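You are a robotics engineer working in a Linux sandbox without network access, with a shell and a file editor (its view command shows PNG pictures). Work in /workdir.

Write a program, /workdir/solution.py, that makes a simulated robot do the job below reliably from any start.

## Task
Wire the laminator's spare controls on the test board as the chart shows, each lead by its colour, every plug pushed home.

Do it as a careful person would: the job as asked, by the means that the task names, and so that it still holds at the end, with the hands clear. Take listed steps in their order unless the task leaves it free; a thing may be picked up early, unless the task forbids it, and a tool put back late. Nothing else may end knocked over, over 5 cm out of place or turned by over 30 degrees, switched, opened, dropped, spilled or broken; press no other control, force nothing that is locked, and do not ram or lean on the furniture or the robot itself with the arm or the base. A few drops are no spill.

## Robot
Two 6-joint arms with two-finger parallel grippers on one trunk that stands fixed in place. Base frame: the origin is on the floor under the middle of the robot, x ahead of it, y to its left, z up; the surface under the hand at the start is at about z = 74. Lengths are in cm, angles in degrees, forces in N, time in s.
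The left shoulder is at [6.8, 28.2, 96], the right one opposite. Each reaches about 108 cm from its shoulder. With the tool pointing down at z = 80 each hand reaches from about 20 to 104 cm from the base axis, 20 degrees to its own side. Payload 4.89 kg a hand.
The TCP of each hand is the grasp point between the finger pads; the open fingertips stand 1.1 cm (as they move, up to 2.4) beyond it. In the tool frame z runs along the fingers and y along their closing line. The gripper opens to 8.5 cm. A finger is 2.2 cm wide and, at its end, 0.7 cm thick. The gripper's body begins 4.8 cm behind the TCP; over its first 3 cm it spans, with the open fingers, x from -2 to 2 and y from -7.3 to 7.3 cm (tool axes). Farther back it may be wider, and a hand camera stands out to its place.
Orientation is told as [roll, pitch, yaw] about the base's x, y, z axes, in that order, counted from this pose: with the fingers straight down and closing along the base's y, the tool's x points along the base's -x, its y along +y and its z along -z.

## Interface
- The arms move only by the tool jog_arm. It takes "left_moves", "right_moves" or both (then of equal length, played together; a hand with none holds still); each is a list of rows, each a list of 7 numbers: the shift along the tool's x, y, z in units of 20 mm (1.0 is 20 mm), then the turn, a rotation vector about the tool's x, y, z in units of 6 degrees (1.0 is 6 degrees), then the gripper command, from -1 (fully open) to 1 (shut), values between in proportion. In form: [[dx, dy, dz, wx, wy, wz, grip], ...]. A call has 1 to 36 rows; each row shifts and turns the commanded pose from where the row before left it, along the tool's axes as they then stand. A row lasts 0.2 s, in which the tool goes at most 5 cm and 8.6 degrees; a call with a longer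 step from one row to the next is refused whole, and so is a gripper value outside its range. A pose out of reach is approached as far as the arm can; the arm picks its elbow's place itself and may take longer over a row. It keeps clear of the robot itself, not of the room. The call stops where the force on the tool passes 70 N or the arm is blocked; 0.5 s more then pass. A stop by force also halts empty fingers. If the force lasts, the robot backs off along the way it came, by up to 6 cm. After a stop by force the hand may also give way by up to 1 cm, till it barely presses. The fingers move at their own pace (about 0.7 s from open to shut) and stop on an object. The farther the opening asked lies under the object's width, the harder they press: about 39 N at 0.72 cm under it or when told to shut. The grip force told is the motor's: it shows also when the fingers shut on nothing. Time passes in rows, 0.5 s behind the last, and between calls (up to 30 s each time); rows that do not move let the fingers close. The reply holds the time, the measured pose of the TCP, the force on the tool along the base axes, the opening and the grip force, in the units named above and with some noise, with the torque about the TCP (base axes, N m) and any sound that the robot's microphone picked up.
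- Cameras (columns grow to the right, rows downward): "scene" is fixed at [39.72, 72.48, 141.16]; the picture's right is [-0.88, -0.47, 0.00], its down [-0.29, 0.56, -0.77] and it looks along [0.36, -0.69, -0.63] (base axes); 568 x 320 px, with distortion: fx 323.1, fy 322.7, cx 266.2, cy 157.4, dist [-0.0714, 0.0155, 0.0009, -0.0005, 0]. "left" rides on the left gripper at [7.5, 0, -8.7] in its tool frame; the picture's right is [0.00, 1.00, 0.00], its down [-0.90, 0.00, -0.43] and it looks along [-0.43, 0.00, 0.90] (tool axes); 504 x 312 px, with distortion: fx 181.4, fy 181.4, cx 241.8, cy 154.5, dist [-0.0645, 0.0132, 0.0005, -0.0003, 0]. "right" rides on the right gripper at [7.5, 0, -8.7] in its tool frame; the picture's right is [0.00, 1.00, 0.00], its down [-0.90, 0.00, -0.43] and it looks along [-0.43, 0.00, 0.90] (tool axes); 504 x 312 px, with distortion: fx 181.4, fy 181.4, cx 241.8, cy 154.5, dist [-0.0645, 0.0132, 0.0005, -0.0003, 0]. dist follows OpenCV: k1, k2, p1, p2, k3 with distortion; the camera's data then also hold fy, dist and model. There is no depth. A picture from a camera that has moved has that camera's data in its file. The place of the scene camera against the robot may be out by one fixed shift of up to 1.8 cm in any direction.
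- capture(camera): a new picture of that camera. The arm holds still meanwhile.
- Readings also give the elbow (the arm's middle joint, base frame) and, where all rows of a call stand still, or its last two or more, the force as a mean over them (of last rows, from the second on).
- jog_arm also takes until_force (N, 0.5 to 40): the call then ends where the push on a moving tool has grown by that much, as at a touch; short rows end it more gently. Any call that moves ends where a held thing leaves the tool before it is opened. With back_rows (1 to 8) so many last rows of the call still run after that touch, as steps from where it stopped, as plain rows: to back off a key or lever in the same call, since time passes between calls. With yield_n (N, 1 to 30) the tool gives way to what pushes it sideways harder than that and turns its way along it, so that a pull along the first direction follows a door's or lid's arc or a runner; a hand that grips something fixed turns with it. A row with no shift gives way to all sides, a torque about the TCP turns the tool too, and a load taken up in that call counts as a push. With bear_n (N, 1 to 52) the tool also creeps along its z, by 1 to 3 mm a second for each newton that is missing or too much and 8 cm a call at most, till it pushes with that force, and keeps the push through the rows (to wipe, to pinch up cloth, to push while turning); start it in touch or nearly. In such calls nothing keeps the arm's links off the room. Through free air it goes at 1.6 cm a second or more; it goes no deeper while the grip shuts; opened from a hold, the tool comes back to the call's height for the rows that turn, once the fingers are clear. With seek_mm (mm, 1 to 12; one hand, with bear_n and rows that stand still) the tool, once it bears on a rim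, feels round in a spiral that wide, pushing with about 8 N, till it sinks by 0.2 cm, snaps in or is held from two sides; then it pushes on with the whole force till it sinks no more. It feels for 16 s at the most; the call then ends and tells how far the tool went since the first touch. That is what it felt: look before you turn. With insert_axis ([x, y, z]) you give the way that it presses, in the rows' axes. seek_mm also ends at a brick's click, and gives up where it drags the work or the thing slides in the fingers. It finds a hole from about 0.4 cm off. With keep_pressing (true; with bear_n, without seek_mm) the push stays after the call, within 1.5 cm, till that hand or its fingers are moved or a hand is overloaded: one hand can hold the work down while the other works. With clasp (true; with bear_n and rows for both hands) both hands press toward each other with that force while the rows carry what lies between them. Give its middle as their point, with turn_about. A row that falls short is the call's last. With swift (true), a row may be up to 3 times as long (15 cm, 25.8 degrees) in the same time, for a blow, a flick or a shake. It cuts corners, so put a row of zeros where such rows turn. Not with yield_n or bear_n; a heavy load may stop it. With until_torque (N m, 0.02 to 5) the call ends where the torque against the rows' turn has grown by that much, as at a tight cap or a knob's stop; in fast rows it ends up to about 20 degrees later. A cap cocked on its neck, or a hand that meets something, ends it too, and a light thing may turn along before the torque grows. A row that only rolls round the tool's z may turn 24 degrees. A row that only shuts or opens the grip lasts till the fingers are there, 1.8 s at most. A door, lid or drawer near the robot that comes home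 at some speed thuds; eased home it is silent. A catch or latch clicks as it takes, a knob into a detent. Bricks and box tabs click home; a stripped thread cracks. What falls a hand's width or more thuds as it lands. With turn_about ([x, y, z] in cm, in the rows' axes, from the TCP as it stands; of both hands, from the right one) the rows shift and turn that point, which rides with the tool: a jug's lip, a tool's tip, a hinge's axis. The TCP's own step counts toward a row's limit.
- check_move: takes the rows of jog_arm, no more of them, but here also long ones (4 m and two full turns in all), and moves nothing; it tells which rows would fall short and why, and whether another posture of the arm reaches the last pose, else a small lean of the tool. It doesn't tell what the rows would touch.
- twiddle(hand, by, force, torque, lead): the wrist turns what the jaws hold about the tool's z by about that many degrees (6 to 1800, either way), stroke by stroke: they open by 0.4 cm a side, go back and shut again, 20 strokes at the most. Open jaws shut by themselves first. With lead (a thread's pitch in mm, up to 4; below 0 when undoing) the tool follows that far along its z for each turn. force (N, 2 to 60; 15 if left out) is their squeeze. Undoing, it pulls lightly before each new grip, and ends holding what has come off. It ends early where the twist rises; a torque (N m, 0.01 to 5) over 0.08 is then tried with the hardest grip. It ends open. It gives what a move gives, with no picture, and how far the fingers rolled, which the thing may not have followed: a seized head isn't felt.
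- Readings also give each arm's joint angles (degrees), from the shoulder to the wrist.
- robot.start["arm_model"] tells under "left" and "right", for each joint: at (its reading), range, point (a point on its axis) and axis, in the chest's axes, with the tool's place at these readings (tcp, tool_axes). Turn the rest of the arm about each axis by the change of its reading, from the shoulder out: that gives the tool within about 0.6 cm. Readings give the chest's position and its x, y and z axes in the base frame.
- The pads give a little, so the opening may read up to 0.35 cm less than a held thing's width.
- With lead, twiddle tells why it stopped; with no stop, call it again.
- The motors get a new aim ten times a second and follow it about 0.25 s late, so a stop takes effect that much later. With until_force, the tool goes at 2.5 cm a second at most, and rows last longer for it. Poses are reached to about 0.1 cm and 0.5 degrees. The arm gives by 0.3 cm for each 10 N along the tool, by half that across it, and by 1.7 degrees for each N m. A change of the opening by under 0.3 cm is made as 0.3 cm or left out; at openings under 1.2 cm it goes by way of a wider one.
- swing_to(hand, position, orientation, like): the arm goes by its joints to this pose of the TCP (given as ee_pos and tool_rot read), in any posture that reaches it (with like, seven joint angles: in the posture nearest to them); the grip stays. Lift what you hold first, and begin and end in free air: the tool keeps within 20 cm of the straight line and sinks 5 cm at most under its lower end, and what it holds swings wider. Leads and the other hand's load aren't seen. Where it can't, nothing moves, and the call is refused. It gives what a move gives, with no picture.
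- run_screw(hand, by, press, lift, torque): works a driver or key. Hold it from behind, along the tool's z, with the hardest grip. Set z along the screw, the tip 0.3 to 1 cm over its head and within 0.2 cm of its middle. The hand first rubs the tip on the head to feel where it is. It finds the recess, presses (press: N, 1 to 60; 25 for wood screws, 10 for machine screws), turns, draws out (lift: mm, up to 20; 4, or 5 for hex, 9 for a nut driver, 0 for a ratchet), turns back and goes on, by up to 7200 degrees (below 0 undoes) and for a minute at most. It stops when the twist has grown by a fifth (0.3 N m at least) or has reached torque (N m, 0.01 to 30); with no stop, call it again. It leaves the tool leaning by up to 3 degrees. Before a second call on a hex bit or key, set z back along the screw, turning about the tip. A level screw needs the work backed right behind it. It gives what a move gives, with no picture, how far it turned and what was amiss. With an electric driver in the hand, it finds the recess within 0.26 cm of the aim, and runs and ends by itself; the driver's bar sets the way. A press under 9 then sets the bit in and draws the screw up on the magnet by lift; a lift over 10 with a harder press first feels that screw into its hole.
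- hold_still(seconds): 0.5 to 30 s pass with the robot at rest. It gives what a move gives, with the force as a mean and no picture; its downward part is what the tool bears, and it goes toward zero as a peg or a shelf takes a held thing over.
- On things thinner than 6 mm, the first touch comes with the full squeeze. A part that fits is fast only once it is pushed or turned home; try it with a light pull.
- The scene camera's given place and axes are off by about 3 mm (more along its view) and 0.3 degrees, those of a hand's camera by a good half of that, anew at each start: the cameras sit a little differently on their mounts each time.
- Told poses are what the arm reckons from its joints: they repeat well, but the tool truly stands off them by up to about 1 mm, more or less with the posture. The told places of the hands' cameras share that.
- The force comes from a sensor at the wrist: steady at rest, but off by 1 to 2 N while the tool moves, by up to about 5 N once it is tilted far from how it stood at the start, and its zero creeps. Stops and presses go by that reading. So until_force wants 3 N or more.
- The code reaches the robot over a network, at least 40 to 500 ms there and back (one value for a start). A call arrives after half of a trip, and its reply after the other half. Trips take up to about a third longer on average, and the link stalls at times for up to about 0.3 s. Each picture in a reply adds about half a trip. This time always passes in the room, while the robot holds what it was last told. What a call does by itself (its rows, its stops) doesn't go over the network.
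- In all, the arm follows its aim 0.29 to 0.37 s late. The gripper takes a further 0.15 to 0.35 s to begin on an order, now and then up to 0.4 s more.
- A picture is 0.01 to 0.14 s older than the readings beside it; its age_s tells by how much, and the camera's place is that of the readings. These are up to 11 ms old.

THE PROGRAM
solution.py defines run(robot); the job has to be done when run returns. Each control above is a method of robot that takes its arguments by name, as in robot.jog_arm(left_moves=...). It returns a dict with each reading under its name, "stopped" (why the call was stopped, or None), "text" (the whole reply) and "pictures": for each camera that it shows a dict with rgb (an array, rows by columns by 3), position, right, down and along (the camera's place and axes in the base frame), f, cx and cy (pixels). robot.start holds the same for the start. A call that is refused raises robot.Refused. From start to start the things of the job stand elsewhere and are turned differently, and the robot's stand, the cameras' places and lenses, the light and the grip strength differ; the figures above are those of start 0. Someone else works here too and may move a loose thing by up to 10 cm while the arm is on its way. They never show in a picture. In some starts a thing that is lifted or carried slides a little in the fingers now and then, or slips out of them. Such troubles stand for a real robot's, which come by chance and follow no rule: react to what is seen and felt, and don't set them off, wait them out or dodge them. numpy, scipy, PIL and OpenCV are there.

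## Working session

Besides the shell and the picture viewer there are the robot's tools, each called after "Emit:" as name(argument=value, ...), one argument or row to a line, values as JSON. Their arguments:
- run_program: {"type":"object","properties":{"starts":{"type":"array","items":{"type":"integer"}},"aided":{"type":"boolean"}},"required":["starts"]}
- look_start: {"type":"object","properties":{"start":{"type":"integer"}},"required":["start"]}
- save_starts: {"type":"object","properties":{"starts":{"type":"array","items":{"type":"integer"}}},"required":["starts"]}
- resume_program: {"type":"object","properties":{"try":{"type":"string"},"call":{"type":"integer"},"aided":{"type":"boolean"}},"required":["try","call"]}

Start 0 reads:
clock: 0.0
left_ee_pos: [59.19, 31.49, 112.36]
left_tool_rot: [0.0, 0.0, 0.0]
left_force: [0.0, 0.0, 0.0]
left_torque: [0.0, 0.0, 0.0]
left_grip_width: 8.51
left_gripper_force: 0.1
left_joint angles: [-3.2, 4.5, 0.0, 88.1, 92.6, 90.0, -3.2]
left_elbow: [9.4, 41.5, 138.39]
right_ee_pos: [59.63, -16.07, 107.15]
right_tool_rot: [0.1, 0.0, -0.1]
right_force: [0.0, 0.0, 0.0]
right_torque: [0.0, 0.0, 0.0]
right_grip_width: 8.51
right_gripper_force: 0.1
right_joint angles: [12.8, 12.7, 0.0, 86.3, 99.0, 89.9, 12.8]
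right_elbow: [14.9, -39.3, 137.51]
chest position: [0.01, -0.0, 96.02]
chest axes: [[1.0, -0.0004, 0.0], [0.0004, 1.0, 0.0], [0.0, 0.0, 1.0]]
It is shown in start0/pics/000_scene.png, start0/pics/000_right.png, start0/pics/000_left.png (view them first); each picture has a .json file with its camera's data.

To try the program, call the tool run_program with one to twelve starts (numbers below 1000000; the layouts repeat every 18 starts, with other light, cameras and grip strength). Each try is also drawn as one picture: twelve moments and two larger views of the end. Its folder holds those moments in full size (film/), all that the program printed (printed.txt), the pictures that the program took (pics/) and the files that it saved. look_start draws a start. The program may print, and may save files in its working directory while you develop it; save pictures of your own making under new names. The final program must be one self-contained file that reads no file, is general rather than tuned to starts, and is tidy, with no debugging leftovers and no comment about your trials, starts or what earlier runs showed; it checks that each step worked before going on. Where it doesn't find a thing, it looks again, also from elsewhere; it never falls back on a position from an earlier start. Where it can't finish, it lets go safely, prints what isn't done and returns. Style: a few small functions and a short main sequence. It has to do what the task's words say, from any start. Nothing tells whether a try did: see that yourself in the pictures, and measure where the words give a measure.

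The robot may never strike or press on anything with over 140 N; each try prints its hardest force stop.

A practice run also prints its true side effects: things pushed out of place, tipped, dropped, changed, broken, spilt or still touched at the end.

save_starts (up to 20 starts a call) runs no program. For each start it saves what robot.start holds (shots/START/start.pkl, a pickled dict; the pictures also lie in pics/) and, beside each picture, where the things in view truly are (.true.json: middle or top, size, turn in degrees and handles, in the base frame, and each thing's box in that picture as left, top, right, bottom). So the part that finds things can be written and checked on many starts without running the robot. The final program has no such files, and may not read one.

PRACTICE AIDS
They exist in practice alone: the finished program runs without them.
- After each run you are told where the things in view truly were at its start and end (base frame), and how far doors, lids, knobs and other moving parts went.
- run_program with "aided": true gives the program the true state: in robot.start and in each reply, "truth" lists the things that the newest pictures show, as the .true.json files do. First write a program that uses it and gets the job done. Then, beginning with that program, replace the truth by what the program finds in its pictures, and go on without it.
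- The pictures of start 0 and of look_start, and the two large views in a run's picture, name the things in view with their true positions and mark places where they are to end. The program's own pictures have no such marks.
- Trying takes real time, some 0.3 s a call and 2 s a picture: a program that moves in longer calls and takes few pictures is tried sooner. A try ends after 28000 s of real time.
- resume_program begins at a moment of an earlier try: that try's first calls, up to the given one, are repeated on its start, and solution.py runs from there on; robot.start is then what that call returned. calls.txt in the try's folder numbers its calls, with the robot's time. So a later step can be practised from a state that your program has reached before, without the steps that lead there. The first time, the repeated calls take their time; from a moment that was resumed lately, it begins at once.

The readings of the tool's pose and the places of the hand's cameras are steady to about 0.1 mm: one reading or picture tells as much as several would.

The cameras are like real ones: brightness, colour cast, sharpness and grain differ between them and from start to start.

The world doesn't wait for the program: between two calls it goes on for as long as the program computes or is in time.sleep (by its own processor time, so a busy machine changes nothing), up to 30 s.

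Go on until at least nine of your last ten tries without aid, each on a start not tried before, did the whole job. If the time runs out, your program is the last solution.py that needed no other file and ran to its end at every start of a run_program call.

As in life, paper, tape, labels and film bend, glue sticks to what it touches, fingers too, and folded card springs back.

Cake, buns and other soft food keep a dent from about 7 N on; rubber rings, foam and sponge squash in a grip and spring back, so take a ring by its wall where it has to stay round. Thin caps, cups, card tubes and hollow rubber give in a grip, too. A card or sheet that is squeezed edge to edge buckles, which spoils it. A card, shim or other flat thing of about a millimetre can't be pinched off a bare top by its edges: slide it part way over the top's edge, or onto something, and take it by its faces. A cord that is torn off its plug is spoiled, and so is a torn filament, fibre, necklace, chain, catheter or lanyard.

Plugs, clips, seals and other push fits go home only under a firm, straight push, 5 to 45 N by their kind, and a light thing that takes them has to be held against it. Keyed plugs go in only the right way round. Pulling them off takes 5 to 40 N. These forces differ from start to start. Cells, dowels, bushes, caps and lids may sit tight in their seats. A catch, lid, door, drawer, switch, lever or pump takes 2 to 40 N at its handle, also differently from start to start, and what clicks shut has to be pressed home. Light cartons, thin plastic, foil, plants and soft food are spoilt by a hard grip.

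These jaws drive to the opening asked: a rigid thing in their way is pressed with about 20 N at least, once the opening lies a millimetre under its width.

```bash
cd /workdir; ls -laR . | head -60; cat start0/pics/*.json | head -150; nproc; free -g
```

```text
.:
total 16
drwxr-xr-x  4 agent agent 4096 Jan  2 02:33 .
drwxr-xr-x 22 root  root  4096 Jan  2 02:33 ..
drwxr-xr-x  2 agent agent 4096 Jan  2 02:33 pics
drwxr-xr-x  3 agent agent 4096 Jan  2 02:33 start0

./pics:
total 8
drwxr-xr-x 2 agent agent 4096 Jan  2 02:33 .
drwxr-xr-x 4 agent agent 4096 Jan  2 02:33 ..

./start0:
total 12
drwxr-xr-x 3 agent agent 4096 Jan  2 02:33 .
drwxr-xr-x 4 agent agent 4096 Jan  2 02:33 ..
drwxr-xr-x 2 agent agent 4096 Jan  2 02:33 pics

./start0/pics:
total 768
drwxr-xr-x 2 agent agent   4096 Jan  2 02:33 .
drwxr-xr-x 3 agent agent   4096 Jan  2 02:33 ..
-rw-r--r-- 1 agent agent    272 Jan  1  1970 000_left.json
-rw-r--r-- 1 agent agent 261886 Jan  1  1970 000_left.png
-rw-r--r-- 1 agent agent    271 Jan  1  1970 000_right.json
-rw-r--r-- 1 agent agent 217772 Jan  1  1970 000_right.png
-rw-r--r-- 1 agent agent    276 Jan  1  1970 000_scene.json
-rw-r--r-- 1 agent agent 278825 Jan  1  1970 000_scene.png
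{"position": [51.66, 31.54, 121.22], "right": [-0.0008, 1.0, 0.0008], "down": [0.9028, 0.0003, 0.4301], "along": [0.4301, 0.0011, -0.9028], "f": 181.4, "cx": 241.8, "cy": 154.5, "fy": 181.4, "dist": [-0.0645, 0.0132, 0.0005, -0.0003, 0], "model": "radial", "age_s": 0.026}{"position": [52.2, -16.14, 115.8], "right": [-0.001, 1.0, 0.0024], "down": [0.9028, -0.0001, 0.4302], "along": [0.4302, 0.0025, -0.9028], "f": 181.4, "cx": 241.8, "cy": 154.5, "fy": 181.4, "dist": [-0.0645, 0.0132, 0.0005, -0.0003, 0], "model": "radial", "age_s": 0.023}{"position": [39.72, 72.48, 141.16], "right": [-0.8848, -0.4659, 0.0], "down": [-0.2947, 0.5598, -0.7745], "along": [0.3608, -0.6853, -0.6326], "f": 323.1, "cx": 266.2, "cy": 157.4, "fy": 322.7, "dist": [-0.0714, 0.0155, 0.0009, -0.0005, 0], "model": "radial", "age_s": 0.054}2
               total        used        free      shared  buff/cache   available
Mem:               3           0           3           0           0           3
Swap:              0           0           0
```

View /workdir/start0/pics/000_scene.png

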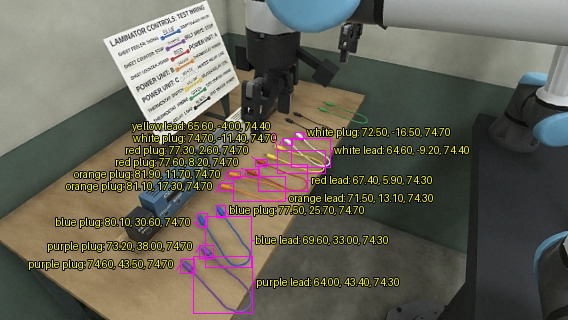

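View /workdir/start0/pics/000_left.png

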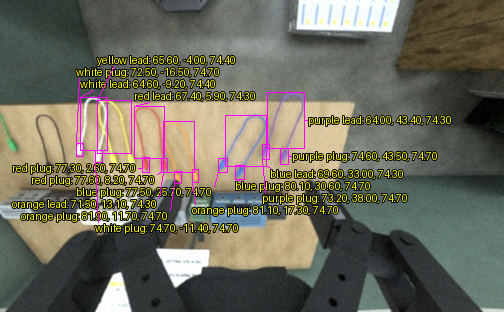

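View /workdir/start0/pics/000_right.png

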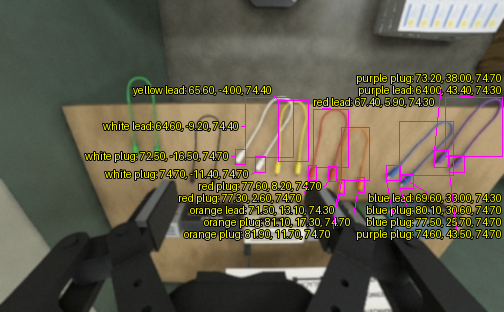

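Emit:
save_starts(
  starts=[0,1,2,3,4,5,6,7,8,9,10,11,12,13,14,15,16,17],
)

```text
shots/0: start.pkl, pics/000_scene.true.json, pics/000_right.true.json, pics/000_left.true.json
shots/1: start.pkl, pics/000_scene.true.json, pics/000_right.true.json, pics/000_left.true.json
shots/2: start.pkl, pics/000_scene.true.json, pics/000_right.true.json, pics/000_left.true.json
shots/3: start.pkl, pics/000_scene.true.json, pics/000_right.true.json, pics/000_left.true.json
shots/4: start.pkl, pics/000_scene.true.json, pics/000_right.true.json, pics/000_left.true.json
shots/5: start.pkl, pics/000_scene.true.json, pics/000_right.true.json, pics/000_left.true.json
shots/6: start.pkl, pics/000_scene.true.json, pics/000_right.true.json, pics/000_left.true.json
shots/7: start.pkl, pics/000_scene.true.json, pics/000_right.true.json, pics/000_left.true.json
shots/8: start.pkl, pics/000_scene.true.json, pics/000_right.true.json, pics/000_left.true.json
shots/9: start.pkl, pics/000_scene.true.json, pics/000_right.true.json, pics/000_left.true.json
shots/10: start.pkl, pics/000_scene.true.json, pics/000_right.true.json, pics/000_left.true.json
shots/11: start.pkl, pics/000_scene.true.json, pics/000_right.true.json, pics/000_left.true.json
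shots/12: start.pkl, pics/000_scene.true.json, pics/000_right.true.json, pics/000_left.true.json
shots/13: start.pkl, pics/000_scene.true.json, pics/000_right.true.json, pics/000_left.true.json
shots/14: start.pkl, pics/000_scene.true.json, pics/000_right.true.json, pics/000_left.true.json
shots/15: start.pkl, pics/000_scene.true.json, pics/000_right.true.json, pics/000_left.true.json
shots/16: start.pkl, pics/000_scene.true.json, pics/000_right.true.json, pics/000_left.true.json
shots/17: start.pkl, pics/000_scene.true.json, pics/000_right.true.json, pics/000_left.true.json
```

```bash
cd /workdir; ls -la shots/0 shots/0/pics; cat shots/0/pics/000_scene.true.json; echo; cat shots/0/pics/000_right.true.json; echo; python3 -c "
import pickle
d=pickle.load(open('shots/0/start.pkl','rb'))
for k,v in d.items():
    if k!='pictures': print(k, v)
for k,v in d['pictures'].items():
    print(k, {a:(b if a!='rgb' else b.shape) for a,b in v.items()})
"; python3 --version; pip list 2>/dev/null; fc-list | head -30
```

```text
shots/0:
total 1472
drwxr-xr-x  3 agent agent    4096 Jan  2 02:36 .
drwxr-xr-x 20 agent agent    4096 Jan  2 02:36 ..
drwxr-xr-x  2 agent agent    4096 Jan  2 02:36 pics
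-rw-r--r--  1 agent agent 1493682 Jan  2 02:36 start.pkl

shots/0/pics:
total 748
drwxr-xr-x 2 agent agent   4096 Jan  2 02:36 .
drwxr-xr-x 3 agent agent   4096 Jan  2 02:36 ..
-rw-r--r-- 1 agent agent    272 Jan  1  1970 000_left.json
-rw-r--r-- 1 agent agent 255607 Jan  1  1970 000_left.png
-rw-r--r-- 1 agent agent   2787 Jan  1  1970 000_left.true.json
-rw-r--r-- 1 agent agent    271 Jan  1  1970 000_right.json
-rw-r--r-- 1 agent agent 202197 Jan  1  1970 000_right.png
-rw-r--r-- 1 agent agent   2792 Jan  1  1970 000_right.true.json
-rw-r--r-- 1 agent agent    276 Jan  1  1970 000_scene.json
-rw-r--r-- 1 agent agent 269959 Jan  1  1970 000_scene.png
-rw-r--r-- 1 agent agent   2794 Jan  1  1970 000_scene.true.json
{"time_s": 0.0, "things": [{"name": "blue lead", "centre": [69.6, 33.0, 74.3], "corners": [[75.4, 26.8, 74.7], [78.0, 31.7, 74.7], [65.1, 37.7, 74.2], [63.2, 34.1, 74.2]], "top_z": 74.7, "box": [205, 216, 251, 267]}, {"name": "blue plug", "centre": [80.1, 30.6, 74.7], "size": [1.4, 1.4, 5.1], "yaw": -118.0, "tilt": 90, "foot_top_z": [74.0, 75.4], "box": [197, 213, 207, 227]}, {"name": "blue plug", "centre": [77.5, 25.7, 74.7], "size": [1.4, 1.4, 5.1], "yaw": -118.0, "tilt": 90, "foot_top_z": [74.0, 75.4], "box": [216, 205, 225, 217]}, {"name": "purple lead", "centre": [64.0, 43.4, 74.3], "corners": [[71.0, 38.6, 74.7], [72.4, 44.0, 74.7], [58.6, 46.6, 74.2], [57.8, 43.1, 74.2]], "top_z": 74.7, "box": [193, 256, 252, 313]}, {"name": "purple plug", "centre": [74.6, 43.5, 74.7], "size": [1.4, 1.4, 5.1], "yaw": -104.0, "tilt": 90, "foot_top_z": [74.0, 75.4], "box": [180, 259, 194, 273]}, {"name": "purple plug", "centre": [73.2, 38.0, 74.7], "size": [1.4, 1.4, 5.1], "yaw": -104.0, "tilt": 90, "foot_top_z": [74.0, 75.4], "box": [199, 245, 213, 258]}, {"name": "red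 lead", "centre": [67.4, 5.9, 74.3], "corners": [[75.2, 2.7, 74.7], [75.5, 8.4, 74.7], [61.9, 8.2, 74.2], [61.4, 3.8, 74.2]], "top_z": 74.7, "box": [258, 164, 307, 191]}, {"name": "red plug", "centre": [77.6, 8.2, 74.7], "size": [1.4, 1.4, 4.6], "yaw": -93.0, "tilt": 90, "foot_top_z": [74.0, 75.4], "box": [245, 169, 259, 176]}, {"name": "red plug", "centre": [77.3, 2.6, 74.7], "size": [1.4, 1.4, 4.6], "yaw": -93.0, "tilt": 90, "foot_top_z": [74.0, 75.4], "box": [255, 159, 267, 166]}, {"name": "orange lead", "centre": [71.5, 13.1, 74.3], "corners": [[66.0, 10.5, 74.2], [79.8, 11.4, 74.7], [79.0, 17.0, 74.7], [65.4, 14.1, 74.2]], "top_z": 74.7, "box": [233, 176, 285, 201]}, {"name": "orange plug", "centre": [81.1, 17.3, 74.7], "size": [1.4, 1.4, 4.6], "yaw": -82.0, "tilt": 90, "foot_top_z": [74.0, 75.4], "box": [219, 183, 233, 190]}, {"name": "orange plug", "centre": [81.9, 11.7, 74.7], "size": [1.4, 1.4, 4.6], "yaw": -82.0, "tilt": 90, "foot_top_z": [74.0, 75.4], "box": [227, 171, 240, 178]}, {"name": "white lead", "centre": [64.6, -9.2, 74.4], "corners": [[70.7, -15.4, 74.7], [72.8, -10.4, 74.7], [59.3, -4.9, 74.6], [58.1, -8.0, 74.4]], "top_z": 74.7, "box": [291, 138, 330, 167]}, {"name": "white plug", "centre": [74.7, -11.4, 74.7], "size": [1.4, 1.4, 4.6], "yaw": -116.0, "tilt": 90, "foot_top_z": [73.9, 75.4], "box": [283, 138, 292, 145]}, {"name": "white plug", "centre": [72.5, -16.5, 74.7], "size": [1.4, 1.4, 4.6], "yaw": -120.0, "tilt": 90, "foot_top_z": [73.9, 75.5], "box": [295, 132, 303, 139]}, {"name": "yellow lead", "centre": [65.6, -4.0, 74.4], "corners": [[59.6, -5.8, 74.3], [73.5, -6.7, 74.7], [73.6, -1.3, 74.7], [59.3, -2.5, 74.2]], "top_z": 74.7, "box": [277, 150, 325, 173]}]}
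{"time_s": 0.0, "things": [{"name": "blue lead", "centre": [69.6, 33.0, 74.3], "corners": [[75.4, 26.8, 74.7], [78.0, 31.7, 74.7], [65.1, 37.7, 74.2], [63.2, 34.1, 74.2]], "top_z": 74.7, "box": [399, 121, 453, 175]}, {"name": "blue plug", "centre": [80.1, 30.6, 74.7], "size": [1.4, 1.4, 5.1], "yaw": -118.0, "tilt": 90, "foot_top_z": [74.0, 75.4], "box": [399, 174, 413, 188]}, {"name": "blue plug", "centre": [77.5, 25.7, 74.7], "size": [1.4, 1.4, 5.1], "yaw": -118.0, "tilt": 90, "foot_top_z": [74.0, 75.4], "box": [386, 165, 400, 180]}, {"name": "purple lead", "centre": [64.0, 43.4, 74.3], "corners": [[71.0, 38.6, 74.7], [72.4, 44.0, 74.7], [58.6, 46.6, 74.2], [57.8, 43.1, 74.2]], "top_z": 74.7, "box": [445, 97, 502, 156]}, {"name": "purple plug", "centre": [74.6, 43.5, 74.7], "size": [1.4, 1.4, 5.1], "yaw": -104.0, "tilt": 90, "foot_top_z": [74.0, 75.4], "box": [449, 155, 464, 172]}, {"name": "purple plug", "centre": [73.2, 38.0, 74.7], "size": [1.4, 1.4, 5.1], "yaw": -104.0, "tilt": 90, "foot_top_z": [74.0, 75.4], "box": [434, 150, 448, 167]}, {"name": "red lead", "centre": [67.4, 5.9, 74.3], "corners": [[75.2, 2.7, 74.7], [75.5, 8.4, 74.7], [61.9, 8.2, 74.2], [61.4, 3.8, 74.2]], "top_z": 74.7, "box": [313, 109, 348, 167]}, {"name": "red plug", "centre": [77.6, 8.2, 74.7], "size": [1.4, 1.4, 4.6], "yaw": -93.0, "tilt": 90, "foot_top_z": [74.0, 75.4], "box": [328, 166, 336, 181]}, {"name": "red plug", "centre": [77.3, 2.6, 74.7], "size": [1.4, 1.4, 4.6], "yaw": -93.0, "tilt": 90, "foot_top_z": [74.0, 75.4], "box": [308, 165, 316, 180]}, {"name": "orange lead", "centre": [71.5, 13.1, 74.3], "corners": [[66.0, 10.5, 74.2], [79.8, 11.4, 74.7], [79.0, 17.0, 74.7], [65.4, 14.1, 74.2]], "top_z": 74.7, "box": [341, 127, 369, 180]}, {"name": "orange plug", "centre": [81.1, 17.3,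 74.7], "size": [1.4, 1.4, 4.6], "yaw": -82.0, "tilt": 90, "foot_top_z": [74.0, 75.4], "box": [357, 177, 364, 192]}, {"name": "orange plug", "centre": [81.9, 11.7, 74.7], "size": [1.4, 1.4, 4.6], "yaw": -82.0, "tilt": 90, "foot_top_z": [74.0, 75.4], "box": [337, 179, 344, 194]}, {"name": "white lead", "centre": [64.6, -9.2, 74.4], "corners": [[70.7, -15.4, 74.7], [72.8, -10.4, 74.7], [59.3, -4.9, 74.6], [58.1, -8.0, 74.4]], "top_z": 74.7, "box": [245, 97, 293, 157]}, {"name": "white plug", "centre": [74.7, -11.4, 74.7], "size": [1.4, 1.4, 4.6], "yaw": -116.0, "tilt": 90, "foot_top_z": [73.9, 75.4], "box": [255, 156, 265, 172]}, {"name": "white plug", "centre": [72.5, -16.5, 74.7], "size": [1.4, 1.4, 4.6], "yaw": -120.0, "tilt": 90, "foot_top_z": [73.9, 75.5], "box": [235, 149, 245, 164]}, {"name": "yellow lead", "centre": [65.6, -4.0, 74.4], "corners": [[59.6, -5.8, 74.3], [73.5, -6.7, 74.7], [73.6, -1.3, 74.7], [59.3, -2.5, 74.2]], "top_z": 74.7, "box": [278, 100, 308, 161]}]}
stopped None
text clock: 0.0
left_ee_pos: [59.19, 31.49, 112.36]
left_tool_rot: [0.0, 0.0, 0.0]
left_force: [0.0, 0.0, 0.0]
left_torque: [0.0, 0.0, 0.0]
left_grip_width: 8.51
left_gripper_force: 0.1
left_joint angles: [-3.2, 4.5, 0.0, 88.1, 92.6, 90.0, -3.2]
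left_elbow: [9.4, 41.5, 138.39]
right_ee_pos: [59.63, -16.07, 107.15]
right_tool_rot: [0.1, 0.0, -0.1]
right_force: [0.0, 0.0, 0.0]
right_torque: [0.0, 0.0, 0.0]
right_grip_width: 8.51
right_gripper_force: 0.1
right_joint angles: [12.8, 12.7, 0.0, 86.3, 99.0, 89.9, 12.8]
right_elbow: [14.9, -39.3, 137.51]
chest position: [0.01, -0.0, 96.02]
chest axes: [[1.0, -0.0004, 0.0], [0.0004, 1.0, 0.0], [0.0, 0.0, 1.0]]
clock 0.0
left_ee_pos [59.19, 31.49, 112.36]
left_tool_rot [0.0, 0.0, 0.0]
left_force [0.0, 0.0, 0.0]
left_torque [0.0, 0.0, 0.0]
left_grip_width 8.51
left_gripper_force 0.1
left_joint angles [-3.2, 4.5, 0.0, 88.1, 92.6, 90.0, -3.2]
left_elbow [9.4, 41.5, 138.39]
right_ee_pos [59.63, -16.07, 107.15]
right_tool_rot [0.1, 0.0, -0.1]
right_force [0.0, 0.0, 0.0]
right_torque [0.0, 0.0, 0.0]
right_grip_width 8.51
right_gripper_force 0.1
right_joint angles [12.8, 12.7, 0.0, 86.3, 99.0, 89.9, 12.8]
right_elbow [14.9, -39.3, 137.51]
chest position [0.01, -0.0, 96.02]
chest axes [[1.0, -0.0004, 0.0], [0.0004, 1.0, 0.0], [0.0, 0.0, 1.0]]
arm_model {'left': {'at': [-3.16, 4.55, 0.0, 88.07, 92.62, 89.98, -3.18], 'range': [[-170.0, 170.0], [-95.0, 112.0], [0.0, 0.0], [2.0, 164.0], [-66.0, 273.0], [-170.0, 170.0], [-175.0, 175.0]], 'point': [[6.0, 42.0, 0.0], [6.76, 28.22, 0.0], [6.76, 28.22, 0.0], [9.4, 41.49, 42.37], [48.5, 43.64, 40.58], [49.2, 30.96, 40.58], [59.19, 31.51, 30.58]], 'axis': [[0.0, 0.0, -1.0], [-0.0551, 0.9985, 0.0], [0.0, 0.0, 0.0], [-0.0551, 0.9985, 0.0], [0.0551, -0.9985, 0.0], [0.9985, 0.0551, 0.0001], [-0.0001, 0.0003, 1.0]], 'slides': [False, False, False, False, False, False, False], 'tcp': [59.19, 31.51, 16.37], 'tool_axes': [[-1.0, 0.0004, -0.0001], [0.0004, 1.0, -0.0003], [0.0001, -0.0003, -1.0]]}, 'right': {'at': [12.79, 12.68, 0.0, 86.29, 99.0, 89.93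, 12.82], 'range': [[-170.0, 170.0], [-95.0, 112.0], [0.0, 0.0], [2.0, 164.0], [-66.0, 273.0], [-170.0, 170.0], [-175.0, 175.0]], 'point': [[6.0, -42.0, 0.0], [2.94, -28.54, 0.0], [2.94, -28.54, 0.0], [14.94, -39.25, 41.46], [52.7, -30.68, 35.36], [49.89, -18.29, 35.36], [59.64, -16.07, 25.36]], 'axis': [[0.0, 0.0, 1.0], [-0.2214, 0.9752, 0.0], [0.0, 0.0, 0.0], [-0.2214, 0.9752, 0.0], [0.2214, -0.9752, 0.0], [-0.9752, -0.2214, -0.0006], [0.0003, 0.0014, -1.0]], 'slides': [False, False, False, False, False, False, False], 'tcp': [59.65, -16.05, 11.16], 'tool_axes': [[-1.0, 0.0005, -0.0003], [0.0005, 1.0, 0.0014], [0.0003, 0.0014, -1.0]]}}
scene {'position': array([ 39.72,  72.48, 141.16]), 'right': array([-0.8848, -0.4659,  0.    ]), 'down': array([-0.2947,  0.5598, -0.7745]), 'along': array([ 0.3608, -0.6853, -0.6326]), 'f': 323.1, 'cx': 266.2, 'cy': 157.4, 'fy': 322.7, 'dist': array([-0.0714,  0.0155,  0.0009, -0.0005,  0.    ]), 'model': 'radial', 'age_s': 0.054, 'rgb': (320, 568, 3)}
right {'position': array([ 52.2 , -16.14, 115.8 ]), 'right': array([-0.001 ,  1.    ,  0.0024]), 'down': array([ 9.028e-01, -1.000e-04,  4.302e-01]), 'along': array([ 0.4302,  0.0025, -0.9028]), 'f': 181.4, 'cx': 241.8, 'cy': 154.5, 'fy': 181.4, 'dist': array([-0.0645,  0.0132,  0.0005, -0.0003,  0.    ]), 'model': 'radial', 'age_s': 0.023, 'rgb': (312, 504, 3)}
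left {'position': array([ 51.66,  31.54, 121.22]), 'right': array([-8.e-04,  1.e+00,  8.e-04]), 'down': array([9.028e-01, 3.000e-04, 4.301e-01]), 'along': array([ 0.4301,  0.0011, -0.9028]), 'f': 181.4, 'cx': 241.8, 'cy': 154.5, 'fy': 181.4, 'dist': array([-0.0645,  0.0132,  0.0005, -0.0003,  0.    ]), 'model': 'radial', 'age_s': 0.026, 'rgb': (312, 504, 3)}
Python 3.13.15bash: fc-list: command not found
```

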